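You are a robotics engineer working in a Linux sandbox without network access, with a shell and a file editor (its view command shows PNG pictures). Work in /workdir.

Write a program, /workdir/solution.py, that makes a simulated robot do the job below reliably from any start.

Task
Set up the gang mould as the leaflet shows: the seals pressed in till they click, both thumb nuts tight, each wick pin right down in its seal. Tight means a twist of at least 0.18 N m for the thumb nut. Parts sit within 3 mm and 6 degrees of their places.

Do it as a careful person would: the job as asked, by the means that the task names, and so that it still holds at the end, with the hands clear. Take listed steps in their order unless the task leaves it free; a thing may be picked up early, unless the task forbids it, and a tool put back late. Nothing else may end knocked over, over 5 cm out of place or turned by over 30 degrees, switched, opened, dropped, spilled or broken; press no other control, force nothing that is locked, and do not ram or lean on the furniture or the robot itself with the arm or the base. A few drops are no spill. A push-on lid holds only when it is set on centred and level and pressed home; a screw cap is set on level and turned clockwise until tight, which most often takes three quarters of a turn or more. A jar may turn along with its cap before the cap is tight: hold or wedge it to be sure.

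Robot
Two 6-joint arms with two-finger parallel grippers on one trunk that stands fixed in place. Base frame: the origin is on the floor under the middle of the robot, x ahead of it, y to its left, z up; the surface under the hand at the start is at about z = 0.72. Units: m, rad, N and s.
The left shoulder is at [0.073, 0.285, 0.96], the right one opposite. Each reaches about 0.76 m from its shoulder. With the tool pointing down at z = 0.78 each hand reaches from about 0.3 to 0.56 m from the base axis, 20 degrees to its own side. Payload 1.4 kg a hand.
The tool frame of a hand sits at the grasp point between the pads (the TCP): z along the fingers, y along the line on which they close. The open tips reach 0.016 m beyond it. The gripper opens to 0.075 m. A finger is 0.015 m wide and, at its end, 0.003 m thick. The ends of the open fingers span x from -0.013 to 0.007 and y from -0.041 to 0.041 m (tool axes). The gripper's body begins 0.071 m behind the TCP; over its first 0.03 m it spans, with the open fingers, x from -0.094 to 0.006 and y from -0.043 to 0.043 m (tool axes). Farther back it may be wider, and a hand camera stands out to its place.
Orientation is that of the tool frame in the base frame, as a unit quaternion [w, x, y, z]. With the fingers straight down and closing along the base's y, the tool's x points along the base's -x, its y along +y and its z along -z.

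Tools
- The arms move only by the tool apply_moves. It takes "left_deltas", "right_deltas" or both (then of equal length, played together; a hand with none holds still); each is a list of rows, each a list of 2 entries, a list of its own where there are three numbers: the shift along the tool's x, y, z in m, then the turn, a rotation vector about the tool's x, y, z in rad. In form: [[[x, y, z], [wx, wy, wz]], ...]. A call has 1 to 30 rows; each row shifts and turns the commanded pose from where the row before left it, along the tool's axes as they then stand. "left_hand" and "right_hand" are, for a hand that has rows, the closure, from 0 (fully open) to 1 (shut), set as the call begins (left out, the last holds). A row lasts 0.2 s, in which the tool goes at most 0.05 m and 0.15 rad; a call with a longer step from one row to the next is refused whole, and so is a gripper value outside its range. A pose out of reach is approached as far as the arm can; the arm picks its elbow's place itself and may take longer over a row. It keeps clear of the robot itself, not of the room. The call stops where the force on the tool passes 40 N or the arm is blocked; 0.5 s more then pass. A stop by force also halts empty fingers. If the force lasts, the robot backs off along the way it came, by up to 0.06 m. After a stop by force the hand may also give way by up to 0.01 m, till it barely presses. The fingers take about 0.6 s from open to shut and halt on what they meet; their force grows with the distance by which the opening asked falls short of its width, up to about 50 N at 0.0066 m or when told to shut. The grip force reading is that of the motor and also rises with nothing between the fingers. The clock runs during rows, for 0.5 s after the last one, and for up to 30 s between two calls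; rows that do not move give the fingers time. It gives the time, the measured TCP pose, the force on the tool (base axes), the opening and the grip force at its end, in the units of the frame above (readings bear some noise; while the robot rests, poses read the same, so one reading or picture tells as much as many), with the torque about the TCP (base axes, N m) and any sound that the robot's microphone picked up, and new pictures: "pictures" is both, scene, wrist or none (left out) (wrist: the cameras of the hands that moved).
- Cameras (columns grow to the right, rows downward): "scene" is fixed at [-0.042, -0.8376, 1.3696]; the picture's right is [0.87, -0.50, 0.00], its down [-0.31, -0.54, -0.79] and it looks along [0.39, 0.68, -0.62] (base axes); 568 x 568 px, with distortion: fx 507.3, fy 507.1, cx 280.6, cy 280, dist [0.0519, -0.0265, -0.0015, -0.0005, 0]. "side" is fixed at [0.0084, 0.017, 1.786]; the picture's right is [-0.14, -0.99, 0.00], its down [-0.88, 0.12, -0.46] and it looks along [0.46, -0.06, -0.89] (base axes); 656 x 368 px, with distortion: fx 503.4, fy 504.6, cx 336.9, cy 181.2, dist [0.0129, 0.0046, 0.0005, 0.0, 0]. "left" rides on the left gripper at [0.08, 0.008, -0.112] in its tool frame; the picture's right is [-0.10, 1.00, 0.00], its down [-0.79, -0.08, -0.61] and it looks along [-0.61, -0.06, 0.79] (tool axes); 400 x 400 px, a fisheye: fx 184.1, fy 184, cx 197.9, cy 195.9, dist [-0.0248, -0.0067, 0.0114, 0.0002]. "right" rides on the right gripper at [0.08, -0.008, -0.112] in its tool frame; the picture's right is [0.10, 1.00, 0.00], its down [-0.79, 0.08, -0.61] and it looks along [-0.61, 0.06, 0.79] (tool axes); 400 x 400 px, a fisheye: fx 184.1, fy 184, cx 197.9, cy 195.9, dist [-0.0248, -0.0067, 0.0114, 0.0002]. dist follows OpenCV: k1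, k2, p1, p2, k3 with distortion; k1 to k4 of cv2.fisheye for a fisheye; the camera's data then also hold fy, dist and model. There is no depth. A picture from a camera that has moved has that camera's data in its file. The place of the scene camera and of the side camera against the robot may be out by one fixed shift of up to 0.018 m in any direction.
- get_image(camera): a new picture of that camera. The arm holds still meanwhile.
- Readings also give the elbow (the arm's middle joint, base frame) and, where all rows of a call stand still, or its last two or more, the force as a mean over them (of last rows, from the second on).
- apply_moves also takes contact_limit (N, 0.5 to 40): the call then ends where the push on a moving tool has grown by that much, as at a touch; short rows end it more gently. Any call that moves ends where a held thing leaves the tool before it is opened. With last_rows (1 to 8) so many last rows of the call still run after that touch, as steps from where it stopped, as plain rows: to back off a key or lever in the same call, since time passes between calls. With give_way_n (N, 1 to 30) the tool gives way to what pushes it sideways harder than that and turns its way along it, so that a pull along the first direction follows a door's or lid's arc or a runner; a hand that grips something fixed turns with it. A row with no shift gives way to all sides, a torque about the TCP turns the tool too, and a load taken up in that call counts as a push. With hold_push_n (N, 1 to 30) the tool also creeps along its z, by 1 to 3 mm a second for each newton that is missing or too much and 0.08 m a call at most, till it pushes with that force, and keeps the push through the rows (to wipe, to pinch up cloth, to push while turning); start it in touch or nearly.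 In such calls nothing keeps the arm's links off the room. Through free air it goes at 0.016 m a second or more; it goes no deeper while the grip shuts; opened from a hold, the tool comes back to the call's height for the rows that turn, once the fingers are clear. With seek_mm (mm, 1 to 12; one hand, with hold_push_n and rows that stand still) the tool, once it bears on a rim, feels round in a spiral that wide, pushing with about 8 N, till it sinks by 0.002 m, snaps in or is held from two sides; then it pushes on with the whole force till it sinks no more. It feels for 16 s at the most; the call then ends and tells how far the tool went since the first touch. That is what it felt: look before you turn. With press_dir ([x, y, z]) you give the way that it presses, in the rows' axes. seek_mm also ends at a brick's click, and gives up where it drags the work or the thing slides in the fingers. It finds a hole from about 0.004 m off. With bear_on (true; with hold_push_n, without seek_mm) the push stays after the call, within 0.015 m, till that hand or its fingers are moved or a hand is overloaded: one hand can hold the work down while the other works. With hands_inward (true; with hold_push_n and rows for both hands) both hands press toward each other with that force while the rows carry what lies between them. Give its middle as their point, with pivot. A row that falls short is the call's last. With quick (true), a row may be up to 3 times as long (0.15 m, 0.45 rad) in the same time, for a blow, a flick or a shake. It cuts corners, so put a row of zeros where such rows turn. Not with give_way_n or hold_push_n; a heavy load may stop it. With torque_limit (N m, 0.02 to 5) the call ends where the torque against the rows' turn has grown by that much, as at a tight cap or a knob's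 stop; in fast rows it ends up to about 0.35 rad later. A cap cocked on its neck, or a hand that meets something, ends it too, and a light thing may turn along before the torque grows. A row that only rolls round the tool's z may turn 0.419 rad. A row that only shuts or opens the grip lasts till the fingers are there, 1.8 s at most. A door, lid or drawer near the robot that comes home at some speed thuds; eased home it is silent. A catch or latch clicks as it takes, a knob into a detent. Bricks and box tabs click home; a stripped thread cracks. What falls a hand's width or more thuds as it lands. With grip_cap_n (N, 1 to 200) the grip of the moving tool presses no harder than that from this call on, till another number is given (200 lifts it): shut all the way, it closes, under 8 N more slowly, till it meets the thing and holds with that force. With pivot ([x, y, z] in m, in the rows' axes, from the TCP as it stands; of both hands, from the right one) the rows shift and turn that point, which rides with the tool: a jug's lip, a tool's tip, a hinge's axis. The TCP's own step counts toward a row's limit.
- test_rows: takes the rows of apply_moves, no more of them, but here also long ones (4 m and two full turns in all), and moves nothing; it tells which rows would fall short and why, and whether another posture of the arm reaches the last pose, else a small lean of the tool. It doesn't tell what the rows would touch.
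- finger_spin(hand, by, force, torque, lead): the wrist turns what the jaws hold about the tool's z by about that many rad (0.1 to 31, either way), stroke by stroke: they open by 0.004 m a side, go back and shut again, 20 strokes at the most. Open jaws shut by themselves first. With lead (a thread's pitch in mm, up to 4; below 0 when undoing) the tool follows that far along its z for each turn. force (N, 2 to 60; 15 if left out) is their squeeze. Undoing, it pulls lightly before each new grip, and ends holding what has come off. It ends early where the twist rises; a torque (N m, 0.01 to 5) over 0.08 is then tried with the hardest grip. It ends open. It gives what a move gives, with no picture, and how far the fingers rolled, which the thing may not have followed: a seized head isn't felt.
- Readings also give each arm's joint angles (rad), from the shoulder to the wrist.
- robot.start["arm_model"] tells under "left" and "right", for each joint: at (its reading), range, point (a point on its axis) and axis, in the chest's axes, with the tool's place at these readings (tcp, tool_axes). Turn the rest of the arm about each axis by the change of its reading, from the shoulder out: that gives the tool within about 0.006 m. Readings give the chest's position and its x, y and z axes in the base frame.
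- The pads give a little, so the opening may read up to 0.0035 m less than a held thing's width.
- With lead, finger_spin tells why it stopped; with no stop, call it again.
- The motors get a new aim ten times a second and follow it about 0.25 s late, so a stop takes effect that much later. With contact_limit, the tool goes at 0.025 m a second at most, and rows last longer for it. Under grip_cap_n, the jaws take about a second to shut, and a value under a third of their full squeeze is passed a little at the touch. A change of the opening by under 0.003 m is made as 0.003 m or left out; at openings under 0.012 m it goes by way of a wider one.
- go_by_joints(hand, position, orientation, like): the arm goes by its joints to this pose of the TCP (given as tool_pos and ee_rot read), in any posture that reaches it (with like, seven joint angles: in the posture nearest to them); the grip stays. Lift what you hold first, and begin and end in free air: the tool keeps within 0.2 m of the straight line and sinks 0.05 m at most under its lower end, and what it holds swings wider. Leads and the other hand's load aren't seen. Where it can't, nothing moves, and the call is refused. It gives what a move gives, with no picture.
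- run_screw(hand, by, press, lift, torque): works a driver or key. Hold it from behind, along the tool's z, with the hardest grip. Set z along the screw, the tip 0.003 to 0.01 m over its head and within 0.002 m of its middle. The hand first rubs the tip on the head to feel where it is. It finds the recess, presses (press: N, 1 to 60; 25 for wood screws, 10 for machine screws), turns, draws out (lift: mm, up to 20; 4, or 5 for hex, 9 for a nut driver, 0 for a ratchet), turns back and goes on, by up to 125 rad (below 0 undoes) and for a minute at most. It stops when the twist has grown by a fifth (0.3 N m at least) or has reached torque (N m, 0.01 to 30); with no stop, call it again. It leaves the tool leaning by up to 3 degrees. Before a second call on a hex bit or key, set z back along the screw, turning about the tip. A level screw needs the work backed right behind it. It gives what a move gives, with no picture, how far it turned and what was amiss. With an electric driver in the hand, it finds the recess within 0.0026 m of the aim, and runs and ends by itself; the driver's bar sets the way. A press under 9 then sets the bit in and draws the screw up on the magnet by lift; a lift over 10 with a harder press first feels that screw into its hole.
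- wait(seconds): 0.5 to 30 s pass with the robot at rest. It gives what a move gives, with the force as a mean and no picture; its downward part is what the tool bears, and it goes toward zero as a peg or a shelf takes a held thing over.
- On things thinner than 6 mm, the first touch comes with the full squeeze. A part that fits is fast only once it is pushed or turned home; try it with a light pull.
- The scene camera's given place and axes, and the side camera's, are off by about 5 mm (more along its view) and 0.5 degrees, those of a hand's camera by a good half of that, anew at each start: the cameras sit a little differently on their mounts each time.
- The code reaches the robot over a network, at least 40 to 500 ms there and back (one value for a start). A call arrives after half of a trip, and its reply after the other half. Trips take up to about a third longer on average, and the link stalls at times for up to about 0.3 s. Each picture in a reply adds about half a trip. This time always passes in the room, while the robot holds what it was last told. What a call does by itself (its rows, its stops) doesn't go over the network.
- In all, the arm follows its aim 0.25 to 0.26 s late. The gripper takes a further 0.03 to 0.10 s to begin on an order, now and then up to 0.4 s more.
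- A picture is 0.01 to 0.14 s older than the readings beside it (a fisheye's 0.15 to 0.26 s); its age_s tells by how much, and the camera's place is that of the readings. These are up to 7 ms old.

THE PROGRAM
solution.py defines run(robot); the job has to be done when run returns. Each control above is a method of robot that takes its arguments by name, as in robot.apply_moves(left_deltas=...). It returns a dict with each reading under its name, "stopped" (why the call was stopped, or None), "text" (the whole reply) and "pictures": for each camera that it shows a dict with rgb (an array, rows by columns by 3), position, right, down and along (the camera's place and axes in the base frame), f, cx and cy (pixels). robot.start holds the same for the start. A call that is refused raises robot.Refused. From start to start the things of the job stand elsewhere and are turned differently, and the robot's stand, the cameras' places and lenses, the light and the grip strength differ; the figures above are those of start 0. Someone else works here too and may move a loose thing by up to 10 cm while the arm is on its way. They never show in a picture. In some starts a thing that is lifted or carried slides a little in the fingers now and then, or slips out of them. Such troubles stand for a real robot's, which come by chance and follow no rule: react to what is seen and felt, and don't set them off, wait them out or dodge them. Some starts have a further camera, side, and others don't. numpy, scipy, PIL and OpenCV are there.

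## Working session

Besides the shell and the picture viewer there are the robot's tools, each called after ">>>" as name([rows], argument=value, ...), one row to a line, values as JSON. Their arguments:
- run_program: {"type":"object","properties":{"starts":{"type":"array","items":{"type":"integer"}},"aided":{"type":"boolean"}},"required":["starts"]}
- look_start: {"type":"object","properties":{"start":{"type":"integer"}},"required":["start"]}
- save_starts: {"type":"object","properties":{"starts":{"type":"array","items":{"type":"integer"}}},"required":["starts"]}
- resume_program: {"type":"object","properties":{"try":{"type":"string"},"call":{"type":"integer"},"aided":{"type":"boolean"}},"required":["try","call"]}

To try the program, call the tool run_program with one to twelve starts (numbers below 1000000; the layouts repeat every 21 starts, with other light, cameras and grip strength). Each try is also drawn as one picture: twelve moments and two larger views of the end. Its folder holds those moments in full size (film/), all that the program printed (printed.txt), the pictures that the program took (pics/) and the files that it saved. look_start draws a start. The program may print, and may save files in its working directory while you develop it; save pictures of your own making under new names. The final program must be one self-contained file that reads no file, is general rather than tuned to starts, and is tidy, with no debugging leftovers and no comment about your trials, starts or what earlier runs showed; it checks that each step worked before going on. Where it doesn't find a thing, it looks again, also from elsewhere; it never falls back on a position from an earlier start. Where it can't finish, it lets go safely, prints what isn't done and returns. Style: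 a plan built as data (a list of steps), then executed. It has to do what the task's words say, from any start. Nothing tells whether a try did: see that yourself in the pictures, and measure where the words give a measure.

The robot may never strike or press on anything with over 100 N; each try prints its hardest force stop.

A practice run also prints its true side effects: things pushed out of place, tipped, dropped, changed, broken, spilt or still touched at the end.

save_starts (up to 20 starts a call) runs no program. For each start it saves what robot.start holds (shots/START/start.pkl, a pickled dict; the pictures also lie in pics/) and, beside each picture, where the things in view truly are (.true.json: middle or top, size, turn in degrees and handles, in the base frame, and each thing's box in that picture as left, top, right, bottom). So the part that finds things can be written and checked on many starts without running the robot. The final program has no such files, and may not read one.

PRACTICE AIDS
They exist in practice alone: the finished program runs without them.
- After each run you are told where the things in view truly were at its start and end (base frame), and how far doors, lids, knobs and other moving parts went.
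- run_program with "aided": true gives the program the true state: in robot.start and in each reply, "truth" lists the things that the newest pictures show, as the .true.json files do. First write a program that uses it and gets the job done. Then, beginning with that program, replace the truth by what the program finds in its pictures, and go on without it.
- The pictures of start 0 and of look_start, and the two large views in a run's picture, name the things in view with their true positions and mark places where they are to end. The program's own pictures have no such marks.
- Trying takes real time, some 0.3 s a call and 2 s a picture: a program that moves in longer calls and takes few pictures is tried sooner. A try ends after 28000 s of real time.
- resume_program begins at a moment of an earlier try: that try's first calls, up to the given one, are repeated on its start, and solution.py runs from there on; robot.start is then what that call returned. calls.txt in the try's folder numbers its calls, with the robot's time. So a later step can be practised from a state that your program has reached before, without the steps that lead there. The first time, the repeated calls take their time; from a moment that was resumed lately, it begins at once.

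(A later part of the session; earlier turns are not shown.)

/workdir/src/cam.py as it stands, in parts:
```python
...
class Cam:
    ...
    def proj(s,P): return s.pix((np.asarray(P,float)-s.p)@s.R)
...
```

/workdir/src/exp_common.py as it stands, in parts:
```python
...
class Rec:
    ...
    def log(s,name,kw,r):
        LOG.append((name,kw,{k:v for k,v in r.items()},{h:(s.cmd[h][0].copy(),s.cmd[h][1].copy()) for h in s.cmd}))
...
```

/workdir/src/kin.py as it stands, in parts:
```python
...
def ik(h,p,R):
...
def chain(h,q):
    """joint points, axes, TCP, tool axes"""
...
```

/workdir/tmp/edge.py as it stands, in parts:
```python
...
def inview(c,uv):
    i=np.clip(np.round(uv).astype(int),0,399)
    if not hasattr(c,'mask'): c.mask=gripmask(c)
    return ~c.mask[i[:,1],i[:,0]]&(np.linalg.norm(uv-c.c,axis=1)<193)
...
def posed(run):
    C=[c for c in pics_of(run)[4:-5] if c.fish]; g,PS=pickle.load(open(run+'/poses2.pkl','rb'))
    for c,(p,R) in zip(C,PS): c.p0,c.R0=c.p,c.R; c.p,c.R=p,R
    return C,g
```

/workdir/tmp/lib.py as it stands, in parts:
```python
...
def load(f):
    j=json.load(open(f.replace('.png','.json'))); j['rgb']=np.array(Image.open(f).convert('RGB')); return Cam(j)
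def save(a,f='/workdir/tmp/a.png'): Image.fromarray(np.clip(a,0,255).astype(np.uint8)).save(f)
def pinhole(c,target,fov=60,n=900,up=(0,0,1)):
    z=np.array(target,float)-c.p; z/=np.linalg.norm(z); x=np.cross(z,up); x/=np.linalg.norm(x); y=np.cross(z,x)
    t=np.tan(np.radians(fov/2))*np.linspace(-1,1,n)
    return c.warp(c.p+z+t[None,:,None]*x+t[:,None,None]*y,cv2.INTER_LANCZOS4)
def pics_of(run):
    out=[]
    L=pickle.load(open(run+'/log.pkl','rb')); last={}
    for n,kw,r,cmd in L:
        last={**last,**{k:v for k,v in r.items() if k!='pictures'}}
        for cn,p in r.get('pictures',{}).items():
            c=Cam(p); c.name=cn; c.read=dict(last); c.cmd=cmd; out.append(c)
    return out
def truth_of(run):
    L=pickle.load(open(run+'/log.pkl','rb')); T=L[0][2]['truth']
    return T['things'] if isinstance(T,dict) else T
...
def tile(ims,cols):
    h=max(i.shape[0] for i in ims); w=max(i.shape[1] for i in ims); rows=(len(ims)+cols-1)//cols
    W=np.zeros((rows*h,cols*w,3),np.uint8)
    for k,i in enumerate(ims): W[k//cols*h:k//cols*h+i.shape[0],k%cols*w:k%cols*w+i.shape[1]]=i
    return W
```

View /workdir/start0/pics/000_scene.png

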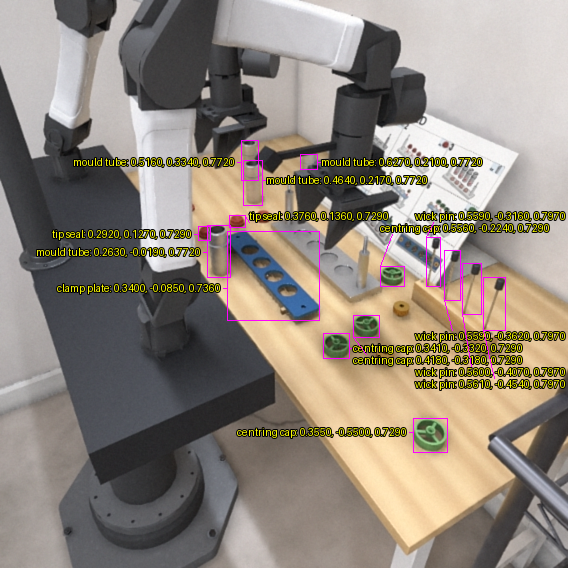

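```bash
cd /workdir; cat tmp/f2.py tmp/g3.py src/e3.py; python -c "
exec(open('tmp/edge.py').read())
for r in (9,26,7):
    run='runs/004_start%d'%r
    C,g=posed(run); print(r,len(C),np.round(g,4))
    for t in truth_of(run): print('  ',t)
" | cut -c1-260
```

```text
__name__='x'
exec(open('/workdir/tmp/f1.py').read())
groups={(c.s,c.name):[c] for c in CS}
for run,s in [('runs/004_start26',26),('runs/004_start9',9),('runs/004_start7',7),('runs/003_start1',1)]:
    for c in pics_of(run)[4:]:
        if c.fish and (c.read[c.name+'_gripper_width']<.07 or np.random.rand()<.2):
            c.w=c.read[c.name+'_gripper_width']; c.p,c.R=NOM[c.name]; groups[(s,c.name)].append(c)
ZO=np.array([.014,.007,0,-.007,-.014,-.022,-.034,-.046]); ZI=np.array([.012,.004,-.006,-.018,-.032])
g=np.r_[[.002,.0035,.0045,.0055,.007,.0105,.016,.021],[-.006,-.013,-.021,-.032,-.048],.007,0]
def fgeom(g,w):
    out=[]
    for s in(-1,1):
        O=np.c_[g[13]+g[14]*ZO,s*(w/2+g[:8]),ZO]; I=np.c_[g[8:13],s*w/2+0*ZI,ZI]
        out+=[line(O[i],O[i+1],[0,s,0],4) for i in range(7)]+[line(I[i],I[i+1],[0,-s,0],5) for i in range(4)]
    return np.concatenate(out)
isin=np.tile(np.r_[np.zeros(28),np.ones(20)],2)>0
DARK=-np.ones(3)/3**.5
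D={k:np.zeros(6) for k in groups}; P=np.diag([.003**-2]*3+[.005**-2]*3)
for it,sig in enumerate([8,6,4,3,2,1.5,1.2,1,1,1,1,1]):
    S=np.diag([.01**-2]*14+[.1**-2]); v=np.zeros(15); keep={}; res=[]
    for k,L in groups.items():
        A=P.copy(); a=-P@D[k]; B=np.zeros((6,15))
        for c in L:
            c.mask=np.zeros((400,400),bool); e=moved(c,D[k]); E=fgeom(g,c.w); uv,n,s,r=respond(e,E,np.tile(DARK,(len(E),1)),max(4,2.5*sig)); c.fl=e.fl
            off,st=peaks(s,r,sig); w=st/(st+10)/(1+(off/(sig*.6))**2)**2/(.5*sig)**2*(~isin|(c.w>.025))
            J=np.stack([((moved(e,1e-5*np.eye(6)[q]).proj(E[:,0])-uv)*n).sum(1)/1e-5 for q in range(6)],1)
            G=np.stack([((e.proj(fgeom(g+1e-5*np.eye(15)[q],c.w)[:,0])-uv)*n).sum(1)/1e-5 for q in range(15)],1)*(it>2)
            A+=J.T@(J*w[:,None]); a+=J.T@(w*off); B+=J.T@(G*w[:,None]); S+=G.T@(G*w[:,None]); v+=G.T@(w*off)
            if c.w>.025: res.append(np.where(st>5,off,np.nan))
        Ai=np.linalg.inv(A); S-=B.T@Ai@B; v-=B.T@Ai@a; keep[k]=(Ai,B,a)
    dg=np.linalg.solve(S,v); g=g+dg
    for k,(Ai,B,a) in keep.items(): D[k]=D[k]+Ai@(a-B@dg)
print('g',(g*1000).round(2)); res=np.array(res); np.set_printoptions(precision=2)
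print(np.nanmedian(res,0)); print(np.nanmedian(np.abs(res)))
for h in NOM:
    X=np.array([d for k,d in D.items() if k[1]==h]); print(h,X.mean(0)*1000,X.std(0)*1000)
for s in(26,9,7):
    for h in NOM: print(s,h,D[(s,h)][:3]*1000,np.degrees(D[(s,h)][3:]),np.sqrt(np.diag(keep[(s,h)][0]))*1000)
print(np.sqrt(np.diag(keep[(3,'left')][0]))*1000)
c=groups[(9,'right')]; c2=groups[(5,'left')][0]
save(tile([draw(moved(x,D[k]),fgeom(g,x.w),3)[400:900,200:1000] for x,k in[(c[0],(9,'right')),(c[-1],(9,'right')),(c2,(5,'left')),(groups[(1,'right')][-1],(1,'right'))]],2))
exec(open('/workdir/tmp/edge.py').read())
for run in ['runs/004_start26','runs/004_start9','runs/004_start7']:
    C=[c for c in pics_of(run)[4:-5] if c.fish]; g,PS=pickle.load(open(run+'/poses2.pkl','rb'))
    for h in ['left','right']:
        rows=[];Y=[];fe=[]
        for c,(p,R) in zip(C,PS):
            if c.name!=h: continue
            q=np.delete(c.read[h+'_joint angles'],2); P,A,t,Rt=chain(h,q)
            fe.append(t-c.read[h+'_tool_pos'])
            J=np.r_[np.cross(A,c.p-P).T,A.T]
            M=np.block([[Rt,np.zeros((3,3))],[np.zeros((3,3)),Rt]])
            com=t+Rt@[-.044,0,-.12]
            tau=np.einsum('ij,ij->i',A,np.cross(com-P,[0,0,-1.]))
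            tau2=tau.copy(); tau2[1]+=A[1]@np.cross(P[2]-P[1],[0,0,-1.])*1.2+A[1]@np.cross(P[3]-P[1],[0,0,-1.]); tau2[2]+=A[2]@np.cross(P[3]-P[2],[0,0,-1.])
            B=np.r_[np.c_[np.eye(3),-np.array([[0,-1,0],[1,0,0],[0,0,0]])@np.zeros(3)][:,:3],np.zeros((3,3))]
            rows.append(np.c_[J,M,(J*tau2)[:,1:5],B]); Y.append(np.r_[p-c.p,Rot.from_matrix(R@c.R.T).as_rotvec()])
        X=np.array(rows);Y=np.array(Y); w=1/np.array([.001]*3+[.005]*3)
        for label,pr in [('off',[.05]*6+[.003]*3+[.005]*3+[1e-6]*4+[1e-3]*3),('off+sag',[.05]*6+[.003]*3+[.005]*3+[.1]*4+[1e-3]*3)]:
            Aw=(X*w[None,:,None]).reshape(-1,X.shape[2]); th=np.linalg.solve(Aw.T@Aw+np.diag(np.array(pr)**-2.),Aw.T@(Y*w).ravel())
            r=Y-X@th
            print(run[-2:],h,label,'rms mm',(r[:,:3].std(0)*1000).round(1),'deg',np.degrees(r[:,3:].std(0)).round(2),'off',np.degrees(th[:6]).round(1),'mount',(th[6:9]*1000).round(1),np.degrees(th[9:12]).round(1),'sag',th[12:16].round(3))
print('fk',np.abs(fe).max(0))
def run(robot):
    b=Rec(robot); h='right'; out={}
    b.go('left',[.28,.33,.97],ori(0),verbose=False)
    p=np.array([.475,-.035,.85]); R=ori(D(20),D(25))
    b.go(h,p+[-.05,0,.08],R,grip=1,verbose=False); b.go(h,p,R,verbose=False)
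    def rec(k):
        pm,Rm=b.pose(h); pc,Rc=b.cmd[h]
        out.setdefault(k,[]).append(np.r_[pc,pm,Rot.from_matrix(Rm@Rc.T).as_rotvec(),ik(h,pc,Rc)[0],np.delete(b.last[h+'_joint angles'],2),b.last[h+'_wrist_force'],b.last['clock']])
    for k in range(4): b.call('wait',seconds=2); rec('creep')
    for ax in range(3):
        for d in [1]*8+[-1]*16+[1]*8:
            p=p+np.eye(3)[ax]*d*.001; b.go(h,p,R,rest=0,verbose=False); rec('st%d'%ax)
    q0=ik(h,p,R)[0]
    def path(qs,rest=1):
        rows=[]
        for q in qs:
            _,_,p1,R1=chain(h,q); p0,R0=b.cmd[h]
            rows.append([(R0.T@(p1-p0)).tolist(),Rot.from_matrix(R0.T@R1).as_rotvec().tolist()]); b.cmd[h]=(p1,R1)
        b.call('apply_moves',right_deltas=rows+[[[0,0,0],[0,0,0]]]*rest)
    for j in range(6):
        q=q0.copy()
        for d in [1]*6+[-1]*12+[1]*6:
            q[j]+=d*(.002 if j<3 else .004); path([q],0); rec('j%d'%j)
    rng=np.random.default_rng(0)
    for amp,dec,hold in [(.012,.75,1),(.012,.75,2),(.02,.8,1)]:
      for k in range(6):
        path([q0+rng.normal(0,.02,6)]); path([q0]); rec('pre')
        path([q0+amp*dec**i*(-1)**i*np.array([1,1,-1,1,1,1]) for i in range(12) for _ in range(hold)]+[q0]); rec('dith%s_%s'%(amp,hold))
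    # contact on the base top between pockets
    p=np.array([.475,-.035,.775]); b.go(h,p,R,verbose=False); b.call('wait',seconds=1); rec('press')
    for k in range(40):
        p=p-[0,0,.0015]; b.go(h,p,R,rest=2,verbose=False); rec('press')
        if b.last[h+'_wrist_force'][2]>30 or b.last['stopped']: break
    print(b.last['text'])
    for k in range(k//2+1):
        p=p+[0,0,.003]; b.go(h,p,R,rest=2,verbose=False); rec('press')
    pickle.dump(out,open('out.pkl','wb'))
    p=np.array([.475,-.035,.775]); b.go(h,p,R,verbose=False)
    show=lambda r: print({k:v for k,v in r.items() if not k.startswith(('left','chest','text','truth','right_joint','right_elbow','pictures'))})
    dn=(R.T@[0,0,-1.]); Z0=[[0,0,0],[0,0,0]]
    show(b.call('apply_moves',right_deltas=[[(dn*.002).tolist(),[0,0,0]]]*25,contact_limit=4))
    show(b.call('apply_moves',right_deltas=[Z0]*3))
    show(b.call('apply_moves',right_deltas=[Z0]*15,hold_push_n=15,press_dir=dn.tolist()))
    show(b.call('apply_moves',right_deltas=[Z0]*3))
    show(b.call('apply_moves',right_deltas=[[(-dn*.01).tolist(),[0,0,0]]]*3+[Z0]*2))
    b.save()
9 42 [ 0.34   -0.035   0.      0.0278  0.1578  0.0195  0.054   0.4748 -0.035  -0.0007  0.7364  0.0402  0.1599  0.0199  0.0041  0.1399]
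   {'name': 'mould tube', 'centre': [0.404, 0.394, 0.772], 'size': [0.046, 0.046, 0.104], 'yaw': 115.0, 'tilt': 0, 'foot_top_z': [0.72, 0.824]}
   {'name': 'centring cap', 'centre': [0.636, -0.354, 0.729], 'size': [0.046, 0.046, 0.019], 'yaw': 35.0, 'tilt': 0, 'foot_top_z': [0.72, 0.739]}
   {'name': 'wick pin', 'centre': [0.559, -0.266, 0.797], 'size': [0.013, 0.013, 0.146], 'yaw': -90.0, 'tilt': 1, 'foot_top_z': [0.724, 0.87]}
   {'name': 'mould tube', 'centre': [0.335, 0.217, 0.772], 'size': [0.046, 0.046, 0.104], 'yaw': -16.0, 'tilt': 0, 'foot_top_z': [0.72, 0.824]}
   {'name': 'centring cap', 'centre': [0.486, -0.396, 0.729], 'size': [0.046, 0.046, 0.019], 'yaw': -82.0, 'tilt': 0, 'foot_top_z': [0.72, 0.739]}
   {'name': 'wick pin', 'centre': [0.559, -0.312, 0.797], 'size': [0.013, 0.013, 0.146], 'yaw': -90.0, 'tilt': 1, 'foot_top_z': [0.724, 0.87]}
   {'name': 'mould tube', 'centre': [0.5, 0.3, 0.772], 'size': [0.046, 0.046, 0.104], 'yaw': -168.0, 'tilt': 0, 'foot_top_z': [0.72, 0.824]}
   {'name': 'centring cap', 'centre': [0.263, -0.065, 0.729], 'size': [0.046, 0.046, 0.019], 'yaw': -88.0, 'tilt': 0, 'foot_top_z': [0.72, 0.739]}
   {'name': 'wick pin', 'centre': [0.56, -0.357, 0.797], 'size': [0.013, 0.013, 0.146], 'yaw': -90.0, 'tilt': 1, 'foot_top_z': [0.724, 0.87]}
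   {'name': 'mould tube', 'centre': [0.689, 0.257, 0.772], 'size': [0.046, 0.046, 0.104], 'yaw': 151.0, 'tilt': 0, 'foot_top_z': [0.72, 0.824]}
   {'name': 'centring cap', 'centre': [0.402, -0.477, 0.729], 'size': [0.046, 0.046, 0.019], 'yaw': 43.0, 'tilt': 0, 'foot_top_z': [0.72, 0.739]}
   {'name': 'wick pin', 'centre': [0.561, -0.404, 0.797], 'size': [0.013, 0.013, 0.146], 'yaw': -90.0, 'tilt': 1, 'foot_top_z': [0.724, 0.87]}
   {'name': 'clamp plate', 'centre': [0.34, -0.035, 0.736], 'size': [0.316, 0.056, 0.008], 'yaw': -90.0, 'tilt': 0, 'foot_top_z': [0.732, 0.74]}
   {'name': 'tip seal', 'centre': [0.266, 0.09, 0.729], 'size': [0.038, 0.038, 0.018], 'yaw': -69.0, 'tilt': 0, 'foot_top_z': [0.72, 0.738]}
   {'name': 'tip seal', 'centre': [0.306, 0.341, 0.729], 'size': [0.038, 0.038, 0.018], 'yaw': 119.0, 'tilt': 0, 'foot_top_z': [0.72, 0.738]}
   {'name': 'tip seal', 'centre': [0.468, 0.211, 0.729], 'size': [0.038, 0.038, 0.018], 'yaw': -86.0, 'tilt': 0, 'foot_top_z': [0.72, 0.738]}
26 42 [ 0.29    0.015   0.      0.0279  0.158   0.0195  0.054   0.4248  0.015  -0.0008  0.7368  0.0403  0.1599  0.0199  0.0039  0.1398]
   {'name': 'mould tube', 'centre': [0.313, 0.32, 0.772], 'size': [0.046, 0.046, 0.104], 'yaw': -6.0, 'tilt': 0, 'foot_top_z': [0.72, 0.824]}
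   {'name': 'centring cap', 'centre': [0.209, 0.007, 0.729], 'size': [0.046, 0.046, 0.019], 'yaw': -64.0, 'tilt': 0, 'foot_top_z': [0.72, 0.739]}
   {'name': 'wick pin', 'centre': [0.509, -0.216, 0.797], 'size': [0.013, 0.013, 0.146], 'yaw': -90.0, 'tilt': 1, 'foot_top_z': [0.724, 0.87]}
   {'name': 'mould tube', 'centre': [0.62, 0.327, 0.772], 'size': [0.046, 0.046, 0.104], 'yaw': 43.0, 'tilt': 0, 'foot_top_z': [0.72, 0.824]}
   {'name': 'centring cap', 'centre': [0.392, -0.415, 0.729], 'size': [0.046, 0.046, 0.019], 'yaw': -99.0, 'tilt': 0, 'foot_top_z': [0.72, 0.739]}
   {'name': 'wick pin', 'centre': [0.509, -0.262, 0.797], 'size': [0.013, 0.013, 0.146], 'yaw': -90.0, 'tilt': 1, 'foot_top_z': [0.724, 0.87]}
   {'name': 'mould tube', 'centre': [0.541, 0.254, 0.772], 'size': [0.046, 0.046, 0.104], 'yaw': 22.0, 'tilt': 0, 'foot_top_z': [0.72, 0.824]}
   {'name': 'centring cap', 'centre': [0.586, -0.296, 0.729], 'size': [0.046, 0.046, 0.019], 'yaw': -82.0, 'tilt': 0, 'foot_top_z': [0.72, 0.739]}
   {'name': 'wick pin', 'centre': [0.51, -0.307, 0.797], 'size': [0.013, 0.013, 0.146], 'yaw': -90.0, 'tilt': 1, 'foot_top_z': [0.724, 0.87]}
   {'name': 'mould tube', 'centre': [0.49, 0.366, 0.772], 'size': [0.046, 0.046, 0.104], 'yaw': 179.0, 'tilt': 0, 'foot_top_z': [0.72, 0.824]}
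   {'name': 'centring cap', 'centre': [0.251, -0.407, 0.729], 'size': [0.046, 0.046, 0.019], 'yaw': 135.0, 'tilt': 0, 'foot_top_z': [0.72, 0.739]}
   {'name': 'wick pin', 'centre': [0.511, -0.354, 0.797], 'size': [0.013, 0.013, 0.146], 'yaw': -90.0, 'tilt': 1, 'foot_top_z': [0.724, 0.87]}
   {'name': 'clamp plate', 'centre': [0.29, 0.015, 0.736], 'size': [0.316, 0.056, 0.008], 'yaw': -90.0, 'tilt': 0, 'foot_top_z': [0.732, 0.74]}
   {'name': 'tip seal', 'centre': [0.274, 0.225, 0.729], 'size': [0.038, 0.038, 0.018], 'yaw': -71.0, 'tilt': 0, 'foot_top_z': [0.72, 0.738]}
   {'name': 'tip seal', 'centre': [0.282, 0.388, 0.729], 'size': [0.038, 0.038, 0.018], 'yaw': -28.0, 'tilt': 0, 'foot_top_z': [0.72, 0.738]}
   {'name': 'tip seal', 'centre': [0.47, 0.222, 0.729], 'size': [0.038, 0.038, 0.018], 'yaw': 122.0, 'tilt': 0, 'foot_top_z': [0.72, 0.738]}
7 37 [ 0.34   -0.135   0.      0.0278  0.1578  0.0195  0.054   0.4748 -0.1351 -0.0009  0.7357  0.0402  0.1599  0.0199  0.0041  0.1398]
   {'name': 'mould tube', 'centre': [0.338, 0.165, 0.772], 'size': [0.046, 0.046, 0.104], 'yaw': -9.0, 'tilt': 0, 'foot_top_z': [0.72, 0.824]}
   {'name': 'centring cap', 'centre': [0.693, -0.425, 0.729], 'size': [0.046, 0.046, 0.019], 'yaw': -2.0, 'tilt': 0, 'foot_top_z': [0.72, 0.739]}
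   {'name': 'wick pin', 'centre': [0.559, -0.366, 0.797], 'size': [0.013, 0.013, 0.146], 'yaw': -90.0, 'tilt': 1, 'foot_top_z': [0.724, 0.87]}
   {'name': 'mould tube', 'centre': [0.515, 0.102, 0.772], 'size': [0.046, 0.046, 0.104], 'yaw': 178.0, 'tilt': 0, 'foot_top_z': [0.72, 0.824]}
   {'name': 'centring cap', 'centre': [0.29, -0.46, 0.729], 'size': [0.046, 0.046, 0.019], 'yaw': -66.0, 'tilt': 0, 'foot_top_z': [0.72, 0.739]}
   {'name': 'wick pin', 'centre': [0.559, -0.412, 0.797], 'size': [0.013, 0.013, 0.146], 'yaw': -90.0, 'tilt': 1, 'foot_top_z': [0.724, 0.87]}
   {'name': 'mould tube', 'centre': [0.512, 0.204, 0.772], 'size': [0.046, 0.046, 0.104], 'yaw': 42.0, 'tilt': 0, 'foot_top_z': [0.72, 0.824]}
   {'name': 'centring cap', 'centre': [0.403, -0.399, 0.729], 'size': [0.046, 0.046, 0.019], 'yaw': 177.0, 'tilt': 0, 'foot_top_z': [0.72, 0.739]}
   {'name': 'wick pin', 'centre': [0.56, -0.457, 0.797], 'size': [0.013, 0.013, 0.146], 'yaw': -90.0, 'tilt': 1, 'foot_top_z': [0.724, 0.87]}
   {'name': 'mould tube', 'centre': [0.734, 0.166, 0.772], 'size': [0.046, 0.046, 0.104], 'yaw': 91.0, 'tilt': 0, 'foot_top_z': [0.72, 0.824]}
   {'name': 'centring cap', 'centre': [0.441, -0.541, 0.729], 'size': [0.046, 0.046, 0.019], 'yaw': 176.0, 'tilt': 0, 'foot_top_z': [0.72, 0.739]}
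   {'name': 'wick pin', 'centre': [0.561, -0.504, 0.797], 'size': [0.013, 0.013, 0.146], 'yaw': -90.0, 'tilt': 1, 'foot_top_z': [0.724, 0.87]}
   {'name': 'clamp plate', 'centre': [0.34, -0.135, 0.736], 'size': [0.316, 0.056, 0.008], 'yaw': -90.0, 'tilt': 0, 'foot_top_z': [0.732, 0.74]}
   {'name': 'tip seal', 'centre': [0.295, 0.098, 0.729], 'size': [0.038, 0.038, 0.018], 'yaw': -22.0, 'tilt': 0, 'foot_top_z': [0.72, 0.738]}
   {'name': 'tip seal', 'centre': [0.399, 0.318, 0.729], 'size': [0.038, 0.038, 0.018], 'yaw': -179.0, 'tilt': 0, 'foot_top_z': [0.72, 0.738]}
   {'name': 'tip seal', 'centre': [0.416, 0.116, 0.729], 'size': [0.038, 0.038, 0.018], 'yaw': -78.0, 'tilt': 0, 'foot_top_z': [0.72, 0.738]}
```

```bash
cd /workdir; cat > tmp/c1.py <<'E'
exec(open('/workdir/tmp/edge.py').read())
run='runs/004_start9'; C,g=posed(run); T=truth_of(run); ims=[]
for name,z0,z1 in [('tip seal',.71,.75),('centring cap',.71,.75)]:
    L=[]
    for t in T:
        if t['name']==name:
            for i,c in enumerate(C):
                uv=c.proj(t['centre'])
                if inview(c,uv[None])[0]: L.append((np.linalg.norm(c.p-t['centre']),i,t))
    L.sort(key=lambda a:a[0])
    for d,i,t in L[:6]:
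        c=C[i]; el=np.degrees(np.arcsin((c.p[2]-.729)/d)); print(name,round(d,3),i,round(el))
        ims.append(pinhole(c,t['centre'],np.degrees(2*np.arctan(.04/d)),300))
save(tile(ims,6))
E
python tmp/c1.py; ls pics start0/pics
```

```text
tip seal 0.282 0 79
tip seal 0.283 15 84
tip seal 0.29 12 70
tip seal 0.296 1 74
tip seal 0.296 27 73
tip seal 0.298 21 72
centring cap 0.253 6 82
centring cap 0.285 14 84
centring cap 0.29 7 79
centring cap 0.29 30 65
centring cap 0.291 32 87
centring cap 0.293 27 76
pics:

start0/pics:
000_left.json
000_left.png
000_right.json
000_right.png
000_scene.json
000_scene.png
000_side.json
000_side.png
```

View /workdir/tmp/a.png

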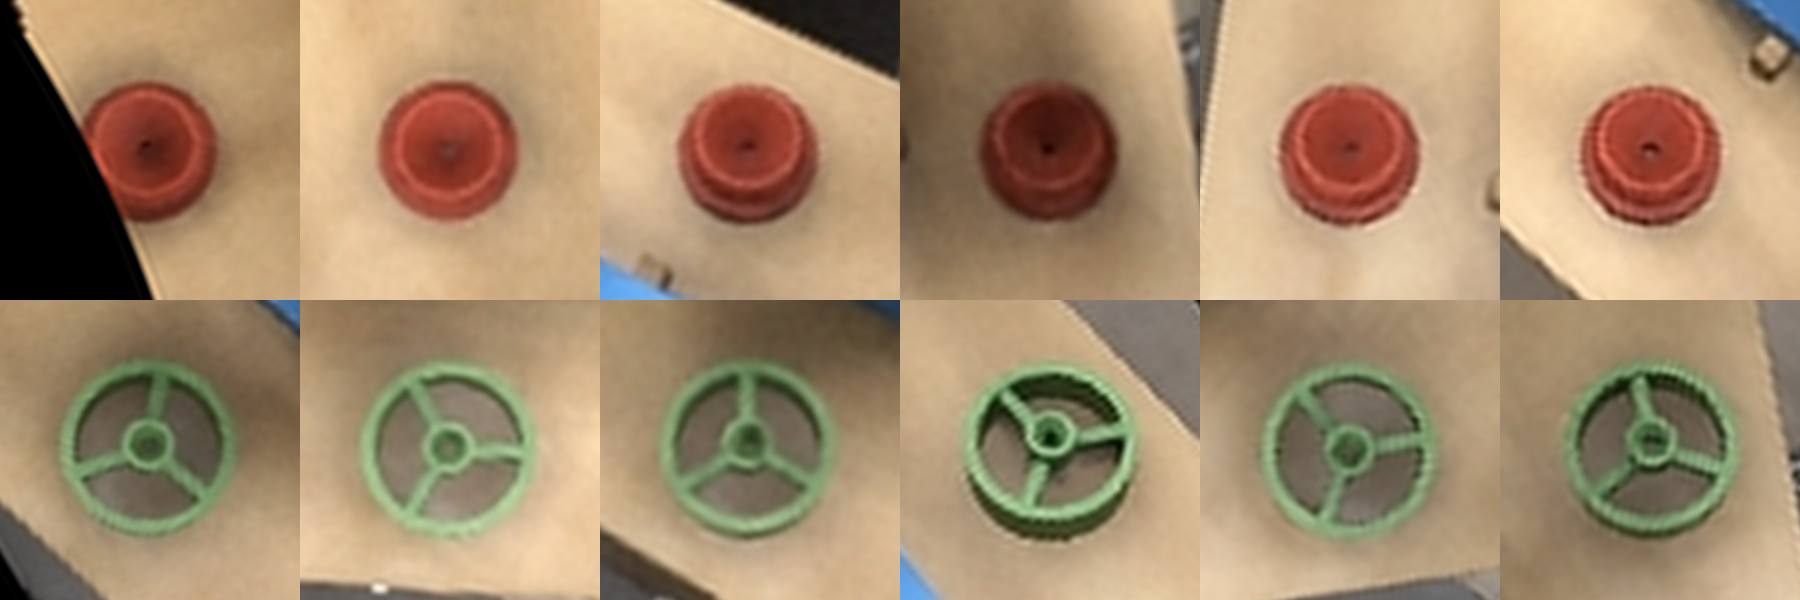

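```bash
cd /workdir; cat > tmp/k2.py <<'E'
exec(open('/workdir/tmp/lib.py').read())
o=pickle.load(open('runs/005_start9/out.pkl','rb'))
o={k:np.array(v) for k,v in o.items()}
h='right'
def qr(r):
    q=r[9:15]; _,_,pc,Rc=chain(h,q); return ik(h,r[3:6],Rot.from_rotvec(r[6:9]).as_matrix()@Rc)[0]
np.set_printoptions(precision=1,linewidth=220)
for j in range(6):
    a=o['j%d'%j]; q=np.array([qr(r) for r in a])
    print(j,'cmd ',(a[:,9+j]-a[-1,9+j])*1000); print('  read',(q[:,j]-a[-1,9+j])*1000)
a=o['press']; print('press: cmdz, read xyz, dq, F')
for r in a[::3]: print((r[2]*1000).round(1),(r[3:6]*1000),(qr(r)-r[9:15])*1000,r[21:24])
# free air errors
E=[]
for run in ['runs/004_start26','runs/004_start9','runs/004_start7']:
    L=pickle.load(open(run+'/log.pkl','rb')); 
    for h in('left','right'):
        e=[];prev=None
        for n,kw,r,cmd in L[1:]:
            if h+'_deltas' in kw and len(kw[h+'_deltas'])<30:
                qq=r[h+'_ee_rot']; q=ik(h,np.array(r[h+'_tool_pos']),Rot.from_quat([*qq[1:],qq[0]]).as_matrix())[0]; qc=ik(h,*cmd[h])[0]
                if qc is not None and prev is not None and np.abs(q-qc).max()<.06: e.append(np.r_[q-qc,np.sign(qc-prev)])
                prev=qc
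        e=np.array(e)
        if len(e)>3: print(run[-2:],h,len(e),'up',np.array([np.median(e[e[:,6+j]>0,j]) for j in range(6)])*1000,'down',np.array([np.median(e[e[:,6+j]<0,j]) for j in range(6)])*1000)
E
python tmp/k2.py 2>&1 | grep -v Warn
```

```text
0 cmd  [  2.   4.   6.   8.  10.  12.  10.   8.   6.   4.   2.   0.  -2.  -4.  -6.  -8. -10. -12. -10.  -8.  -6.  -4.  -2.   0.]
  read [ 2.5  3.7  4.7  4.9  7.3  9.2  8.5  6.1  5.1  4.6  4.3  3.   2.3  0.4  0.1 -4.8 -7.2 -7.1 -6.2 -6.  -2.  -2.6 -3.8 -1.4]
1 cmd  [  2.   4.   6.   8.  10.  12.  10.   8.   6.   4.   2.   0.  -2.  -4.  -6.  -8. -10. -12. -10.  -8.  -6.  -4.  -2.   0.]
  read [  0.8   0.5   0.1   1.1   9.2   7.5   7.1   6.    5.1   5.3   6.9   6.5   2.3   1.7  -2.1  -1.8  -1.5 -10.  -11.1 -10.8 -10.4 -10.6 -10.4  -6.6]
2 cmd  [  2.   4.   6.   8.  10.  12.  10.   8.   6.   4.   2.   0.  -2.  -4.  -6.  -8. -10. -12. -10.  -8.  -6.  -4.  -2.   0.]
  read [ 0.8  6.1 14.4 15.8 21.3 21.6 21.5 12.3 11.1 11.5 -4.1 -3.7 -3.6 -1.9 -4.9 -4.3 -5.3 -7.5 -8.5 -3.1 -4.4 -4.3  7.7  4.8]
3 cmd  [  4.   8.  12.  16.  20.  24.  20.  16.  12.   8.   4.   0.  -4.  -8. -12. -16. -20. -24. -20. -16. -12.  -8.  -4.   0.]
  read [ -7.3   1.5   0.2  15.9  15.4  25.4  16.2  17.9  23.5  20.8  12.4  11.8  -5.   -4.1 -10.9 -13.3 -26.3 -19.5 -22.9 -20.8 -13.1 -14.4  -9.6 -12.8]
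4 cmd  [  4.   8.  12.  16.  20.  24.  20.  16.  12.   8.   4.   0.  -4.  -8. -12. -16. -20. -24. -20. -16. -12.  -8.  -4.   0.]
  read [ -1.2   5.4   4.5   9.4  14.4  19.5  19.7  21.   14.7  10.3  11.1   3.3   1.3  -7.1  -6.  -10.7 -16.2 -19.6 -20.4 -20.5 -13.9 -15.4  -3.   -4. ]
5 cmd  [  4.   8.  12.  16.  20.  24.  20.  16.  12.   8.   4.   0.  -4.  -8. -12. -16. -20. -24. -20. -16. -12.  -8.  -4.   0.]
  read [ -0.6   6.    6.2  11.5  15.9  19.9  20.   19.4  13.3  13.2   4.7   3.   -0.2   1.3  -5.9 -11.4 -14.3 -13.9 -13.9 -13.9 -13.6  -8.5  -9.2  -3.4]
press: cmdz, read xyz, dq, F
775.0 [475.2 -33.  779.9] [  3.8  -1.4 -21.1  28.2   3.    4.7] [1.  0.  0.3]
770.5 [475.7 -32.4 775.5] [  4.5  -0.6 -22.8  27.3   4.1   5.1] [-0.1 -0.1 -0.4]
766.0 [474.7 -32.5 769.4] [  5.3   0.6 -18.3  23.6   3.6   6.1] [-1.2 -1.  -0.9]
761.5 [475.6 -32.6 766.4] [  3.7  -2.1 -19.5  24.7   1.5   2.7] [-0.5 -0.2 -0.2]
757.0 [474.8 -33.2 759.7] [  4.3   2.3 -19.4  25.4   4.3   5.1] [-1.  -0.6  1. ]
752.5 [476.  -32.5 756. ] [  4.    2.1 -21.6  23.4   4.3   6.5] [-0.7 -0.7  1. ]
748.0 [476.2 -32.6 753.7] [  3.3  -1.3 -26.   33.    2.8   4.3] [-1.5 -2.   2.1]
743.5 [475.9 -32.3 753.4] [  4.2 -11.1 -26.9  43.7   3.2   5.1] [-2.7 -1.4  4. ]
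739.0 [476.1 -32.6 753.1] [  4.1 -20.2 -29.2  55.9   5.4   6.5] [-4.  -1.3  6.9]
734.5 [479.5 -30.2 753. ] [  4.4 -26.7 -33.2  50.9   5.3   5.7] [-3.1 -1.7  6.4]
730.0 [479.6 -30.4 752.8] [  3.9 -36.9 -33.5  61.5   5.1   5.2] [-2.2 -1.3  9. ]
725.5 [480.  -30.4 752.5] [  3.4 -45.9 -35.9  72.8   4.9   4.8] [-3.5 -1.9 10.3]
721.0 [479.8 -30.2 752.2] [  4.  -56.4 -35.4  82.8   5.2   5.3] [-4.9 -4.2 13.8]
716.5 [479.7 -29.9 751.9] [  4.4 -65.3 -38.4  96.6   4.2   4. ] [-7.5 -5.5 14.8]
721.0 [480.  -29.5 752.2] [  4.8 -53.3 -42.   88.3   4.3   4.3] [-6.1 -3.1 13.9]
730.0 [479.8 -30.1 752.6] [  3.9 -34.2 -38.5  65.6   4.    3.6] [-4.4 -3.7 10.1]
739.0 [479.9 -29.5 753.1] [  4.6 -11.6 -42.8  49.2   3.5   4.5] [-2.9 -2.3  5.2]
748.0 [480.2 -29.7 753.5] [  3.9   8.4 -41.1  27.4   3.2   3.8] [-1.1 -0.4  2.1]
757.0 [478.  -31.6 753.9] [  3.2  23.7 -32.6  12.8   3.6   3.9] [1.8 1.3 0.2]
766.0 [476.  -33.7 761.4] [  1.7  24.7 -30.2  20.1   2.8   3.5] [-0.8 -0.5 -1.9]
775.0 [475.8 -34.  769.2] [  1.2  27.3 -29.6  18.7   1.5   1.3] [-0.3 -0.3 -0.7]
26 left 24 up [-3.6 -3.  -8.8  2.3 -3.5  0.6] down [ 4.3  7.6 -1.2  8.9  3.1  8.6]
26 right 27 up [-0.4 -9.2 -0.1 -3.7 -5.2 -7.2] down [ 2.9  2.5 11.5  0.4  2.3  0.8]
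t9 left 24 up [-2.2 -4.2  0.4 -1.4 -5.4 -6.6] down [ 0.8  2.1 -0.7  3.4 -1.1  2.6]
t9 right 27 up [ 0.1 -6.2 -6.  -1.9 -1.8 -2. ] down [5.8 7.4 3.8 3.1 4.6 6.9]
t7 left 16 up [-2.5 -4.9 -0.5 -4.6 -4.3 -2.2] down [1.2 6.2 2.4 1.9 3.3 8.8]
t7 right 23 up [-1.9 -5.  -2.4 -1.2 -5.9 -4.1] down [3.5 5.7 5.7 1.5 2.5 2.7]
```

```bash
cd /workdir; cat > tmp/g4.py <<'E'
exec(open('/workdir/tmp/edge.py').read())
np.set_printoptions(precision=2,linewidth=220)
def tool(c):
    q=c.read[c.name+'_ee_rot']; return ik(c.name,np.array(c.read[c.name+'_tool_pos']),Rot.from_quat([*q[1:],q[0]]).as_matrix())[0]
for run in ['runs/004_start26','runs/004_start9','runs/004_start7']:
    C=[c for c in pics_of(run)[4:-5] if c.fish]; g,PS=pickle.load(open(run+'/poses2.pkl','rb'))
    for h in ['left','right']:
        rows=[];Y=[];prev=None
        for c,(p,R) in zip(C,PS):
            if c.name!=h: continue
            q=tool(c); P,A,t,Rt=chain(h,q)
            sg=np.zeros(6) if prev is None else np.sign(q-prev)*(np.abs(q-prev)>.02); prev=q
            J=np.r_[np.cross(A,c.p-P).T,A.T]
            M=np.block([[Rt,np.zeros((3,3))],[np.zeros((3,3)),Rt]])
            com=t+Rt@[-.044,0,-.12]
            tau=np.einsum('ij,ij->i',A,np.cross(com-P,[0,0,-1.]))
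            tau2=tau.copy(); tau2[1]+=A[1]@np.cross(P[2]-P[1],[0,0,-1.])*1.2+A[1]@np.cross(P[3]-P[1],[0,0,-1.]); tau2[2]+=A[2]@np.cross(P[3]-P[2],[0,0,-1.])
            B=np.r_[np.eye(3),np.zeros((3,3))]
            rows.append(np.c_[J,M,(J*tau2)[:,1:5],B,J*sg,J*(q-[0,.5,1.3,1,1.57,0]),J*np.tanh(tau2*100)]); Y.append(np.r_[p-c.p,Rot.from_matrix(R@c.R.T).as_rotvec()])
        X=np.array(rows);Y=np.array(Y); w=1/np.array([.001]*3+[.004]*3)
        ok_=np.ones(len(X),bool)
        for label,sag,bl,sc,gb in [('off',0,0,0,0),('sag',.1,0,0,0),('sag+back',.1,.01,0,0),('sag+scale',.1,0,.02,0),('sag+gback',.1,0,0,.01)]:
            pr=[.05]*6+[.003]*3+[.005]*3+[sag+1e-6]*4+[3e-3]*3+[bl+1e-7]*6+[sc+1e-7]*6+[gb+1e-7]*6
            for it in range(3):
                Aw=(X*w[None,:,None])[ok_].reshape(-1,X.shape[2]); th=np.linalg.solve(Aw.T@Aw+np.diag(np.array(pr)**-2.),Aw.T@(Y*w)[ok_].ravel())
                r=Y-X@th; e=np.linalg.norm(r*w,axis=1); ok_=e<3*np.median(e)
            r=r[ok_]
            print(run[-2:],h[0],label.ljust(10),ok_.sum(),(r[:,:3].std(0)*1000),np.degrees(r[:,3:].std(0)),{'off':np.degrees(th[:6]),'sag':th[12:16]*10,'sag+back':th[19:25]*1000,'sag+scale':th[25:31]*1000,'sag+gback':th[31:]*1000}[label])
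E
python tmp/g4.py
```

```text
26 l off        21 [0.92 1.05 1.26] [0.28 0.15 0.29] [-0.65  0.52 -0.11 -0.92 -0.6  -3.57]
26 l sag        21 [0.81 1.05 1.15] [0.26 0.14 0.28] [ 0.12  0.66  0.15 -0.31]
26 l sag+back   21 [0.83 0.89 1.13] [0.26 0.13 0.27] [-2.25  0.04  0.21  0.13 -0.52  1.  ]
26 l sag+scale  21 [0.82 0.95 1.09] [0.26 0.15 0.27] [ -0.82  10.26 -11.21  -1.07   3.53  -1.5 ]
26 l sag+gback  21 [0.8  1.02 1.17] [0.25 0.14 0.28] [ 0.   -0.15 -0.88  2.86 -1.3  -0.  ]
26 r off        21 [0.95 1.27 0.89] [0.23 0.17 0.2 ] [-0.41  0.38  0.06 -2.09  0.11  0.66]
26 r sag        21 [0.96 1.25 0.87] [0.22 0.15 0.2 ] [ 0.03  0.22  0.6  -0.5 ]
26 r sag+back   21 [0.95 1.15 0.81] [0.22 0.15 0.19] [-1.84 -0.55  0.14  0.32 -0.12 -0.3 ]
26 r sag+scale  21 [0.97 1.22 0.83] [0.22 0.13 0.2 ] [-3.52  8.57  0.41  2.85  4.07 -1.76]
26 r sag+gback  21 [0.97 1.2  0.84] [0.17 0.14 0.2 ] [ 0.    0.05  0.    6.82 -1.77  0.  ]
t9 l off        19 [0.89 0.74 1.07] [0.11 0.18 0.19] [ 0.11  0.76 -0.87  0.06  0.81 -4.22]
t9 l sag        18 [0.81 0.71 0.64] [0.09 0.17 0.16] [0.09 0.2  0.16 0.46]
t9 l sag+back   18 [0.82 0.59 0.64] [0.08 0.16 0.16] [-1.51 -0.05 -0.54 -0.28 -0.81 -0.3 ]
t9 l sag+scale  18 [0.82 0.69 0.59] [0.1  0.15 0.14] [-0.06  6.54 -3.59  3.43 -5.35 -1.47]
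t9 l sag+gback  18 [0.8  0.68 0.66] [0.09 0.17 0.15] [ 0.   -0.19 -0.41  1.84  2.14 -0.  ]
t9 r off        21 [0.83 1.06 0.92] [0.21 0.18 0.18] [-0.83  0.39  0.19 -1.79 -1.79 -0.93]
t9 r sag        21 [0.78 1.04 0.85] [0.21 0.17 0.17] [ 0.05  0.47  0.28 -0.32]
t9 r sag+back   21 [0.7  0.9  0.88] [0.19 0.15 0.17] [-2.08  0.53 -0.84 -1.4  -0.56 -0.49]
t9 r sag+scale  21 [0.79 1.02 0.84] [0.21 0.16 0.16] [-5.71  2.6  -1.07  1.99  2.27 -1.31]
t9 r sag+gback  21 [0.81 1.03 0.84] [0.21 0.16 0.17] [ 0.   -0.04 -0.59  2.89 -0.67 -0.  ]
t7 l off        16 [0.71 0.82 1.19] [0.11 0.17 0.19] [ 0.11  0.58 -0.01 -1.21  1.13  0.96]
t7 l sag        16 [0.72 0.78 1.15] [0.1  0.19 0.19] [0.08 0.13 0.4  0.16]
t7 l sag+back   16 [0.7  0.62 1.12] [0.1  0.19 0.17] [-1.6   0.11  0.55 -0.52 -0.88 -0.22]
t7 l sag+scale  16 [0.71 0.75 1.07] [0.11 0.17 0.18] [ -4.89   2.38  -6.54 -14.1   -4.89  -0.39]
t7 l sag+gback  16 [0.71 0.78 1.14] [0.11 0.18 0.19] [ 0.   -0.05 -0.34 -1.02  2.18  0.  ]
t7 r off        18 [1.29 0.97 0.5 ] [0.14 0.21 0.16] [ 0.8   0.34 -0.32  2.66  1.98 -3.4 ]
t7 r sag        18 [1.21 0.97 0.6 ] [0.13 0.16 0.16] [-0.09  0.35  0.47 -0.54]
t7 r sag+back   18 [0.99 0.72 0.5 ] [0.11 0.14 0.11] [-3.52 -1.16 -1.16 -1.5  -1.32 -1.78]
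t7 r sag+scale  18 [0.98 0.81 0.47] [0.13 0.15 0.15] [-12.48   7.55  -1.09   0.69   3.87  -4.04]
t7 r sag+gback  18 [1.23 0.95 0.55] [0.13 0.15 0.16] [ 0.    0.58 -0.82  2.85 -2.24  0.  ]
```

```bash
cd /workdir; python - <<'E'
import pickle,numpy as np
np.set_printoptions(precision=3,suppress=True,linewidth=200)
L=[];R=[];C=[]
for s in range(40):
    d=pickle.load(open('shots/%d/start.pkl'%s,'rb'))
    L.append(np.r_[d['left_tool_pos'],d['left_ee_rot']]);R.append(np.r_[d['right_tool_pos'],d['right_ee_rot']]);C.append(d['chest position'])
for a in (L,R,C): print(np.min(a,0),np.max(a,0))
print(d.keys()); p=d['pictures']['left']; print({k:v for k,v in p.items() if k!='rgb'})
E
cat > tmp/c2.py <<'E'
exec(open('/workdir/tmp/edge.py').read())
C,g=posed('runs/004_start9')
save(tile([C[i].rgb[::-1,::-1] for i in (0,3,6,9,14,17,24,33)],4))
E
python tmp/c2.py
```

```text
[ 0.246 -0.024  0.969 -0.006 -0.004  1.    -0.004] [0.341 0.482 1.02  0.003 0.003 1.    0.009]
[ 0.199 -0.521  0.968 -0.01  -0.003  1.    -0.01 ] [ 0.343 -0.089  1.03   0.008  0.002  1.     0.004]
[-0.   -0.    0.96] [0.   0.   0.96]
dict_keys(['stopped', 'text', 'clock', 'left_tool_pos', 'left_ee_rot', 'left_wrist_force', 'left_moment', 'left_gripper_width', 'left_grasp_force', 'left_joint angles', 'left_elbow', 'right_tool_pos', 'right_ee_rot', 'right_wrist_force', 'right_moment', 'right_gripper_width', 'right_grasp_force', 'right_joint angles', 'right_elbow', 'chest position', 'chest axes', 'pictures', 'arm_model'])
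{'position': array([0.218, 0.412, 1.08 ]), 'right': array([0.096, 0.995, 0.013]), 'down': array([ 0.787, -0.084,  0.611]), 'along': array([ 0.61 , -0.048, -0.791]), 'f': 184.1, 'cx': 197.9, 'cy': 195.9, 'fy': 184.0, 'dist': array([-0.025, -0.007,  0.011,  0.   ]), 'model': 'fisheye', 'age_s': 0.198}
```

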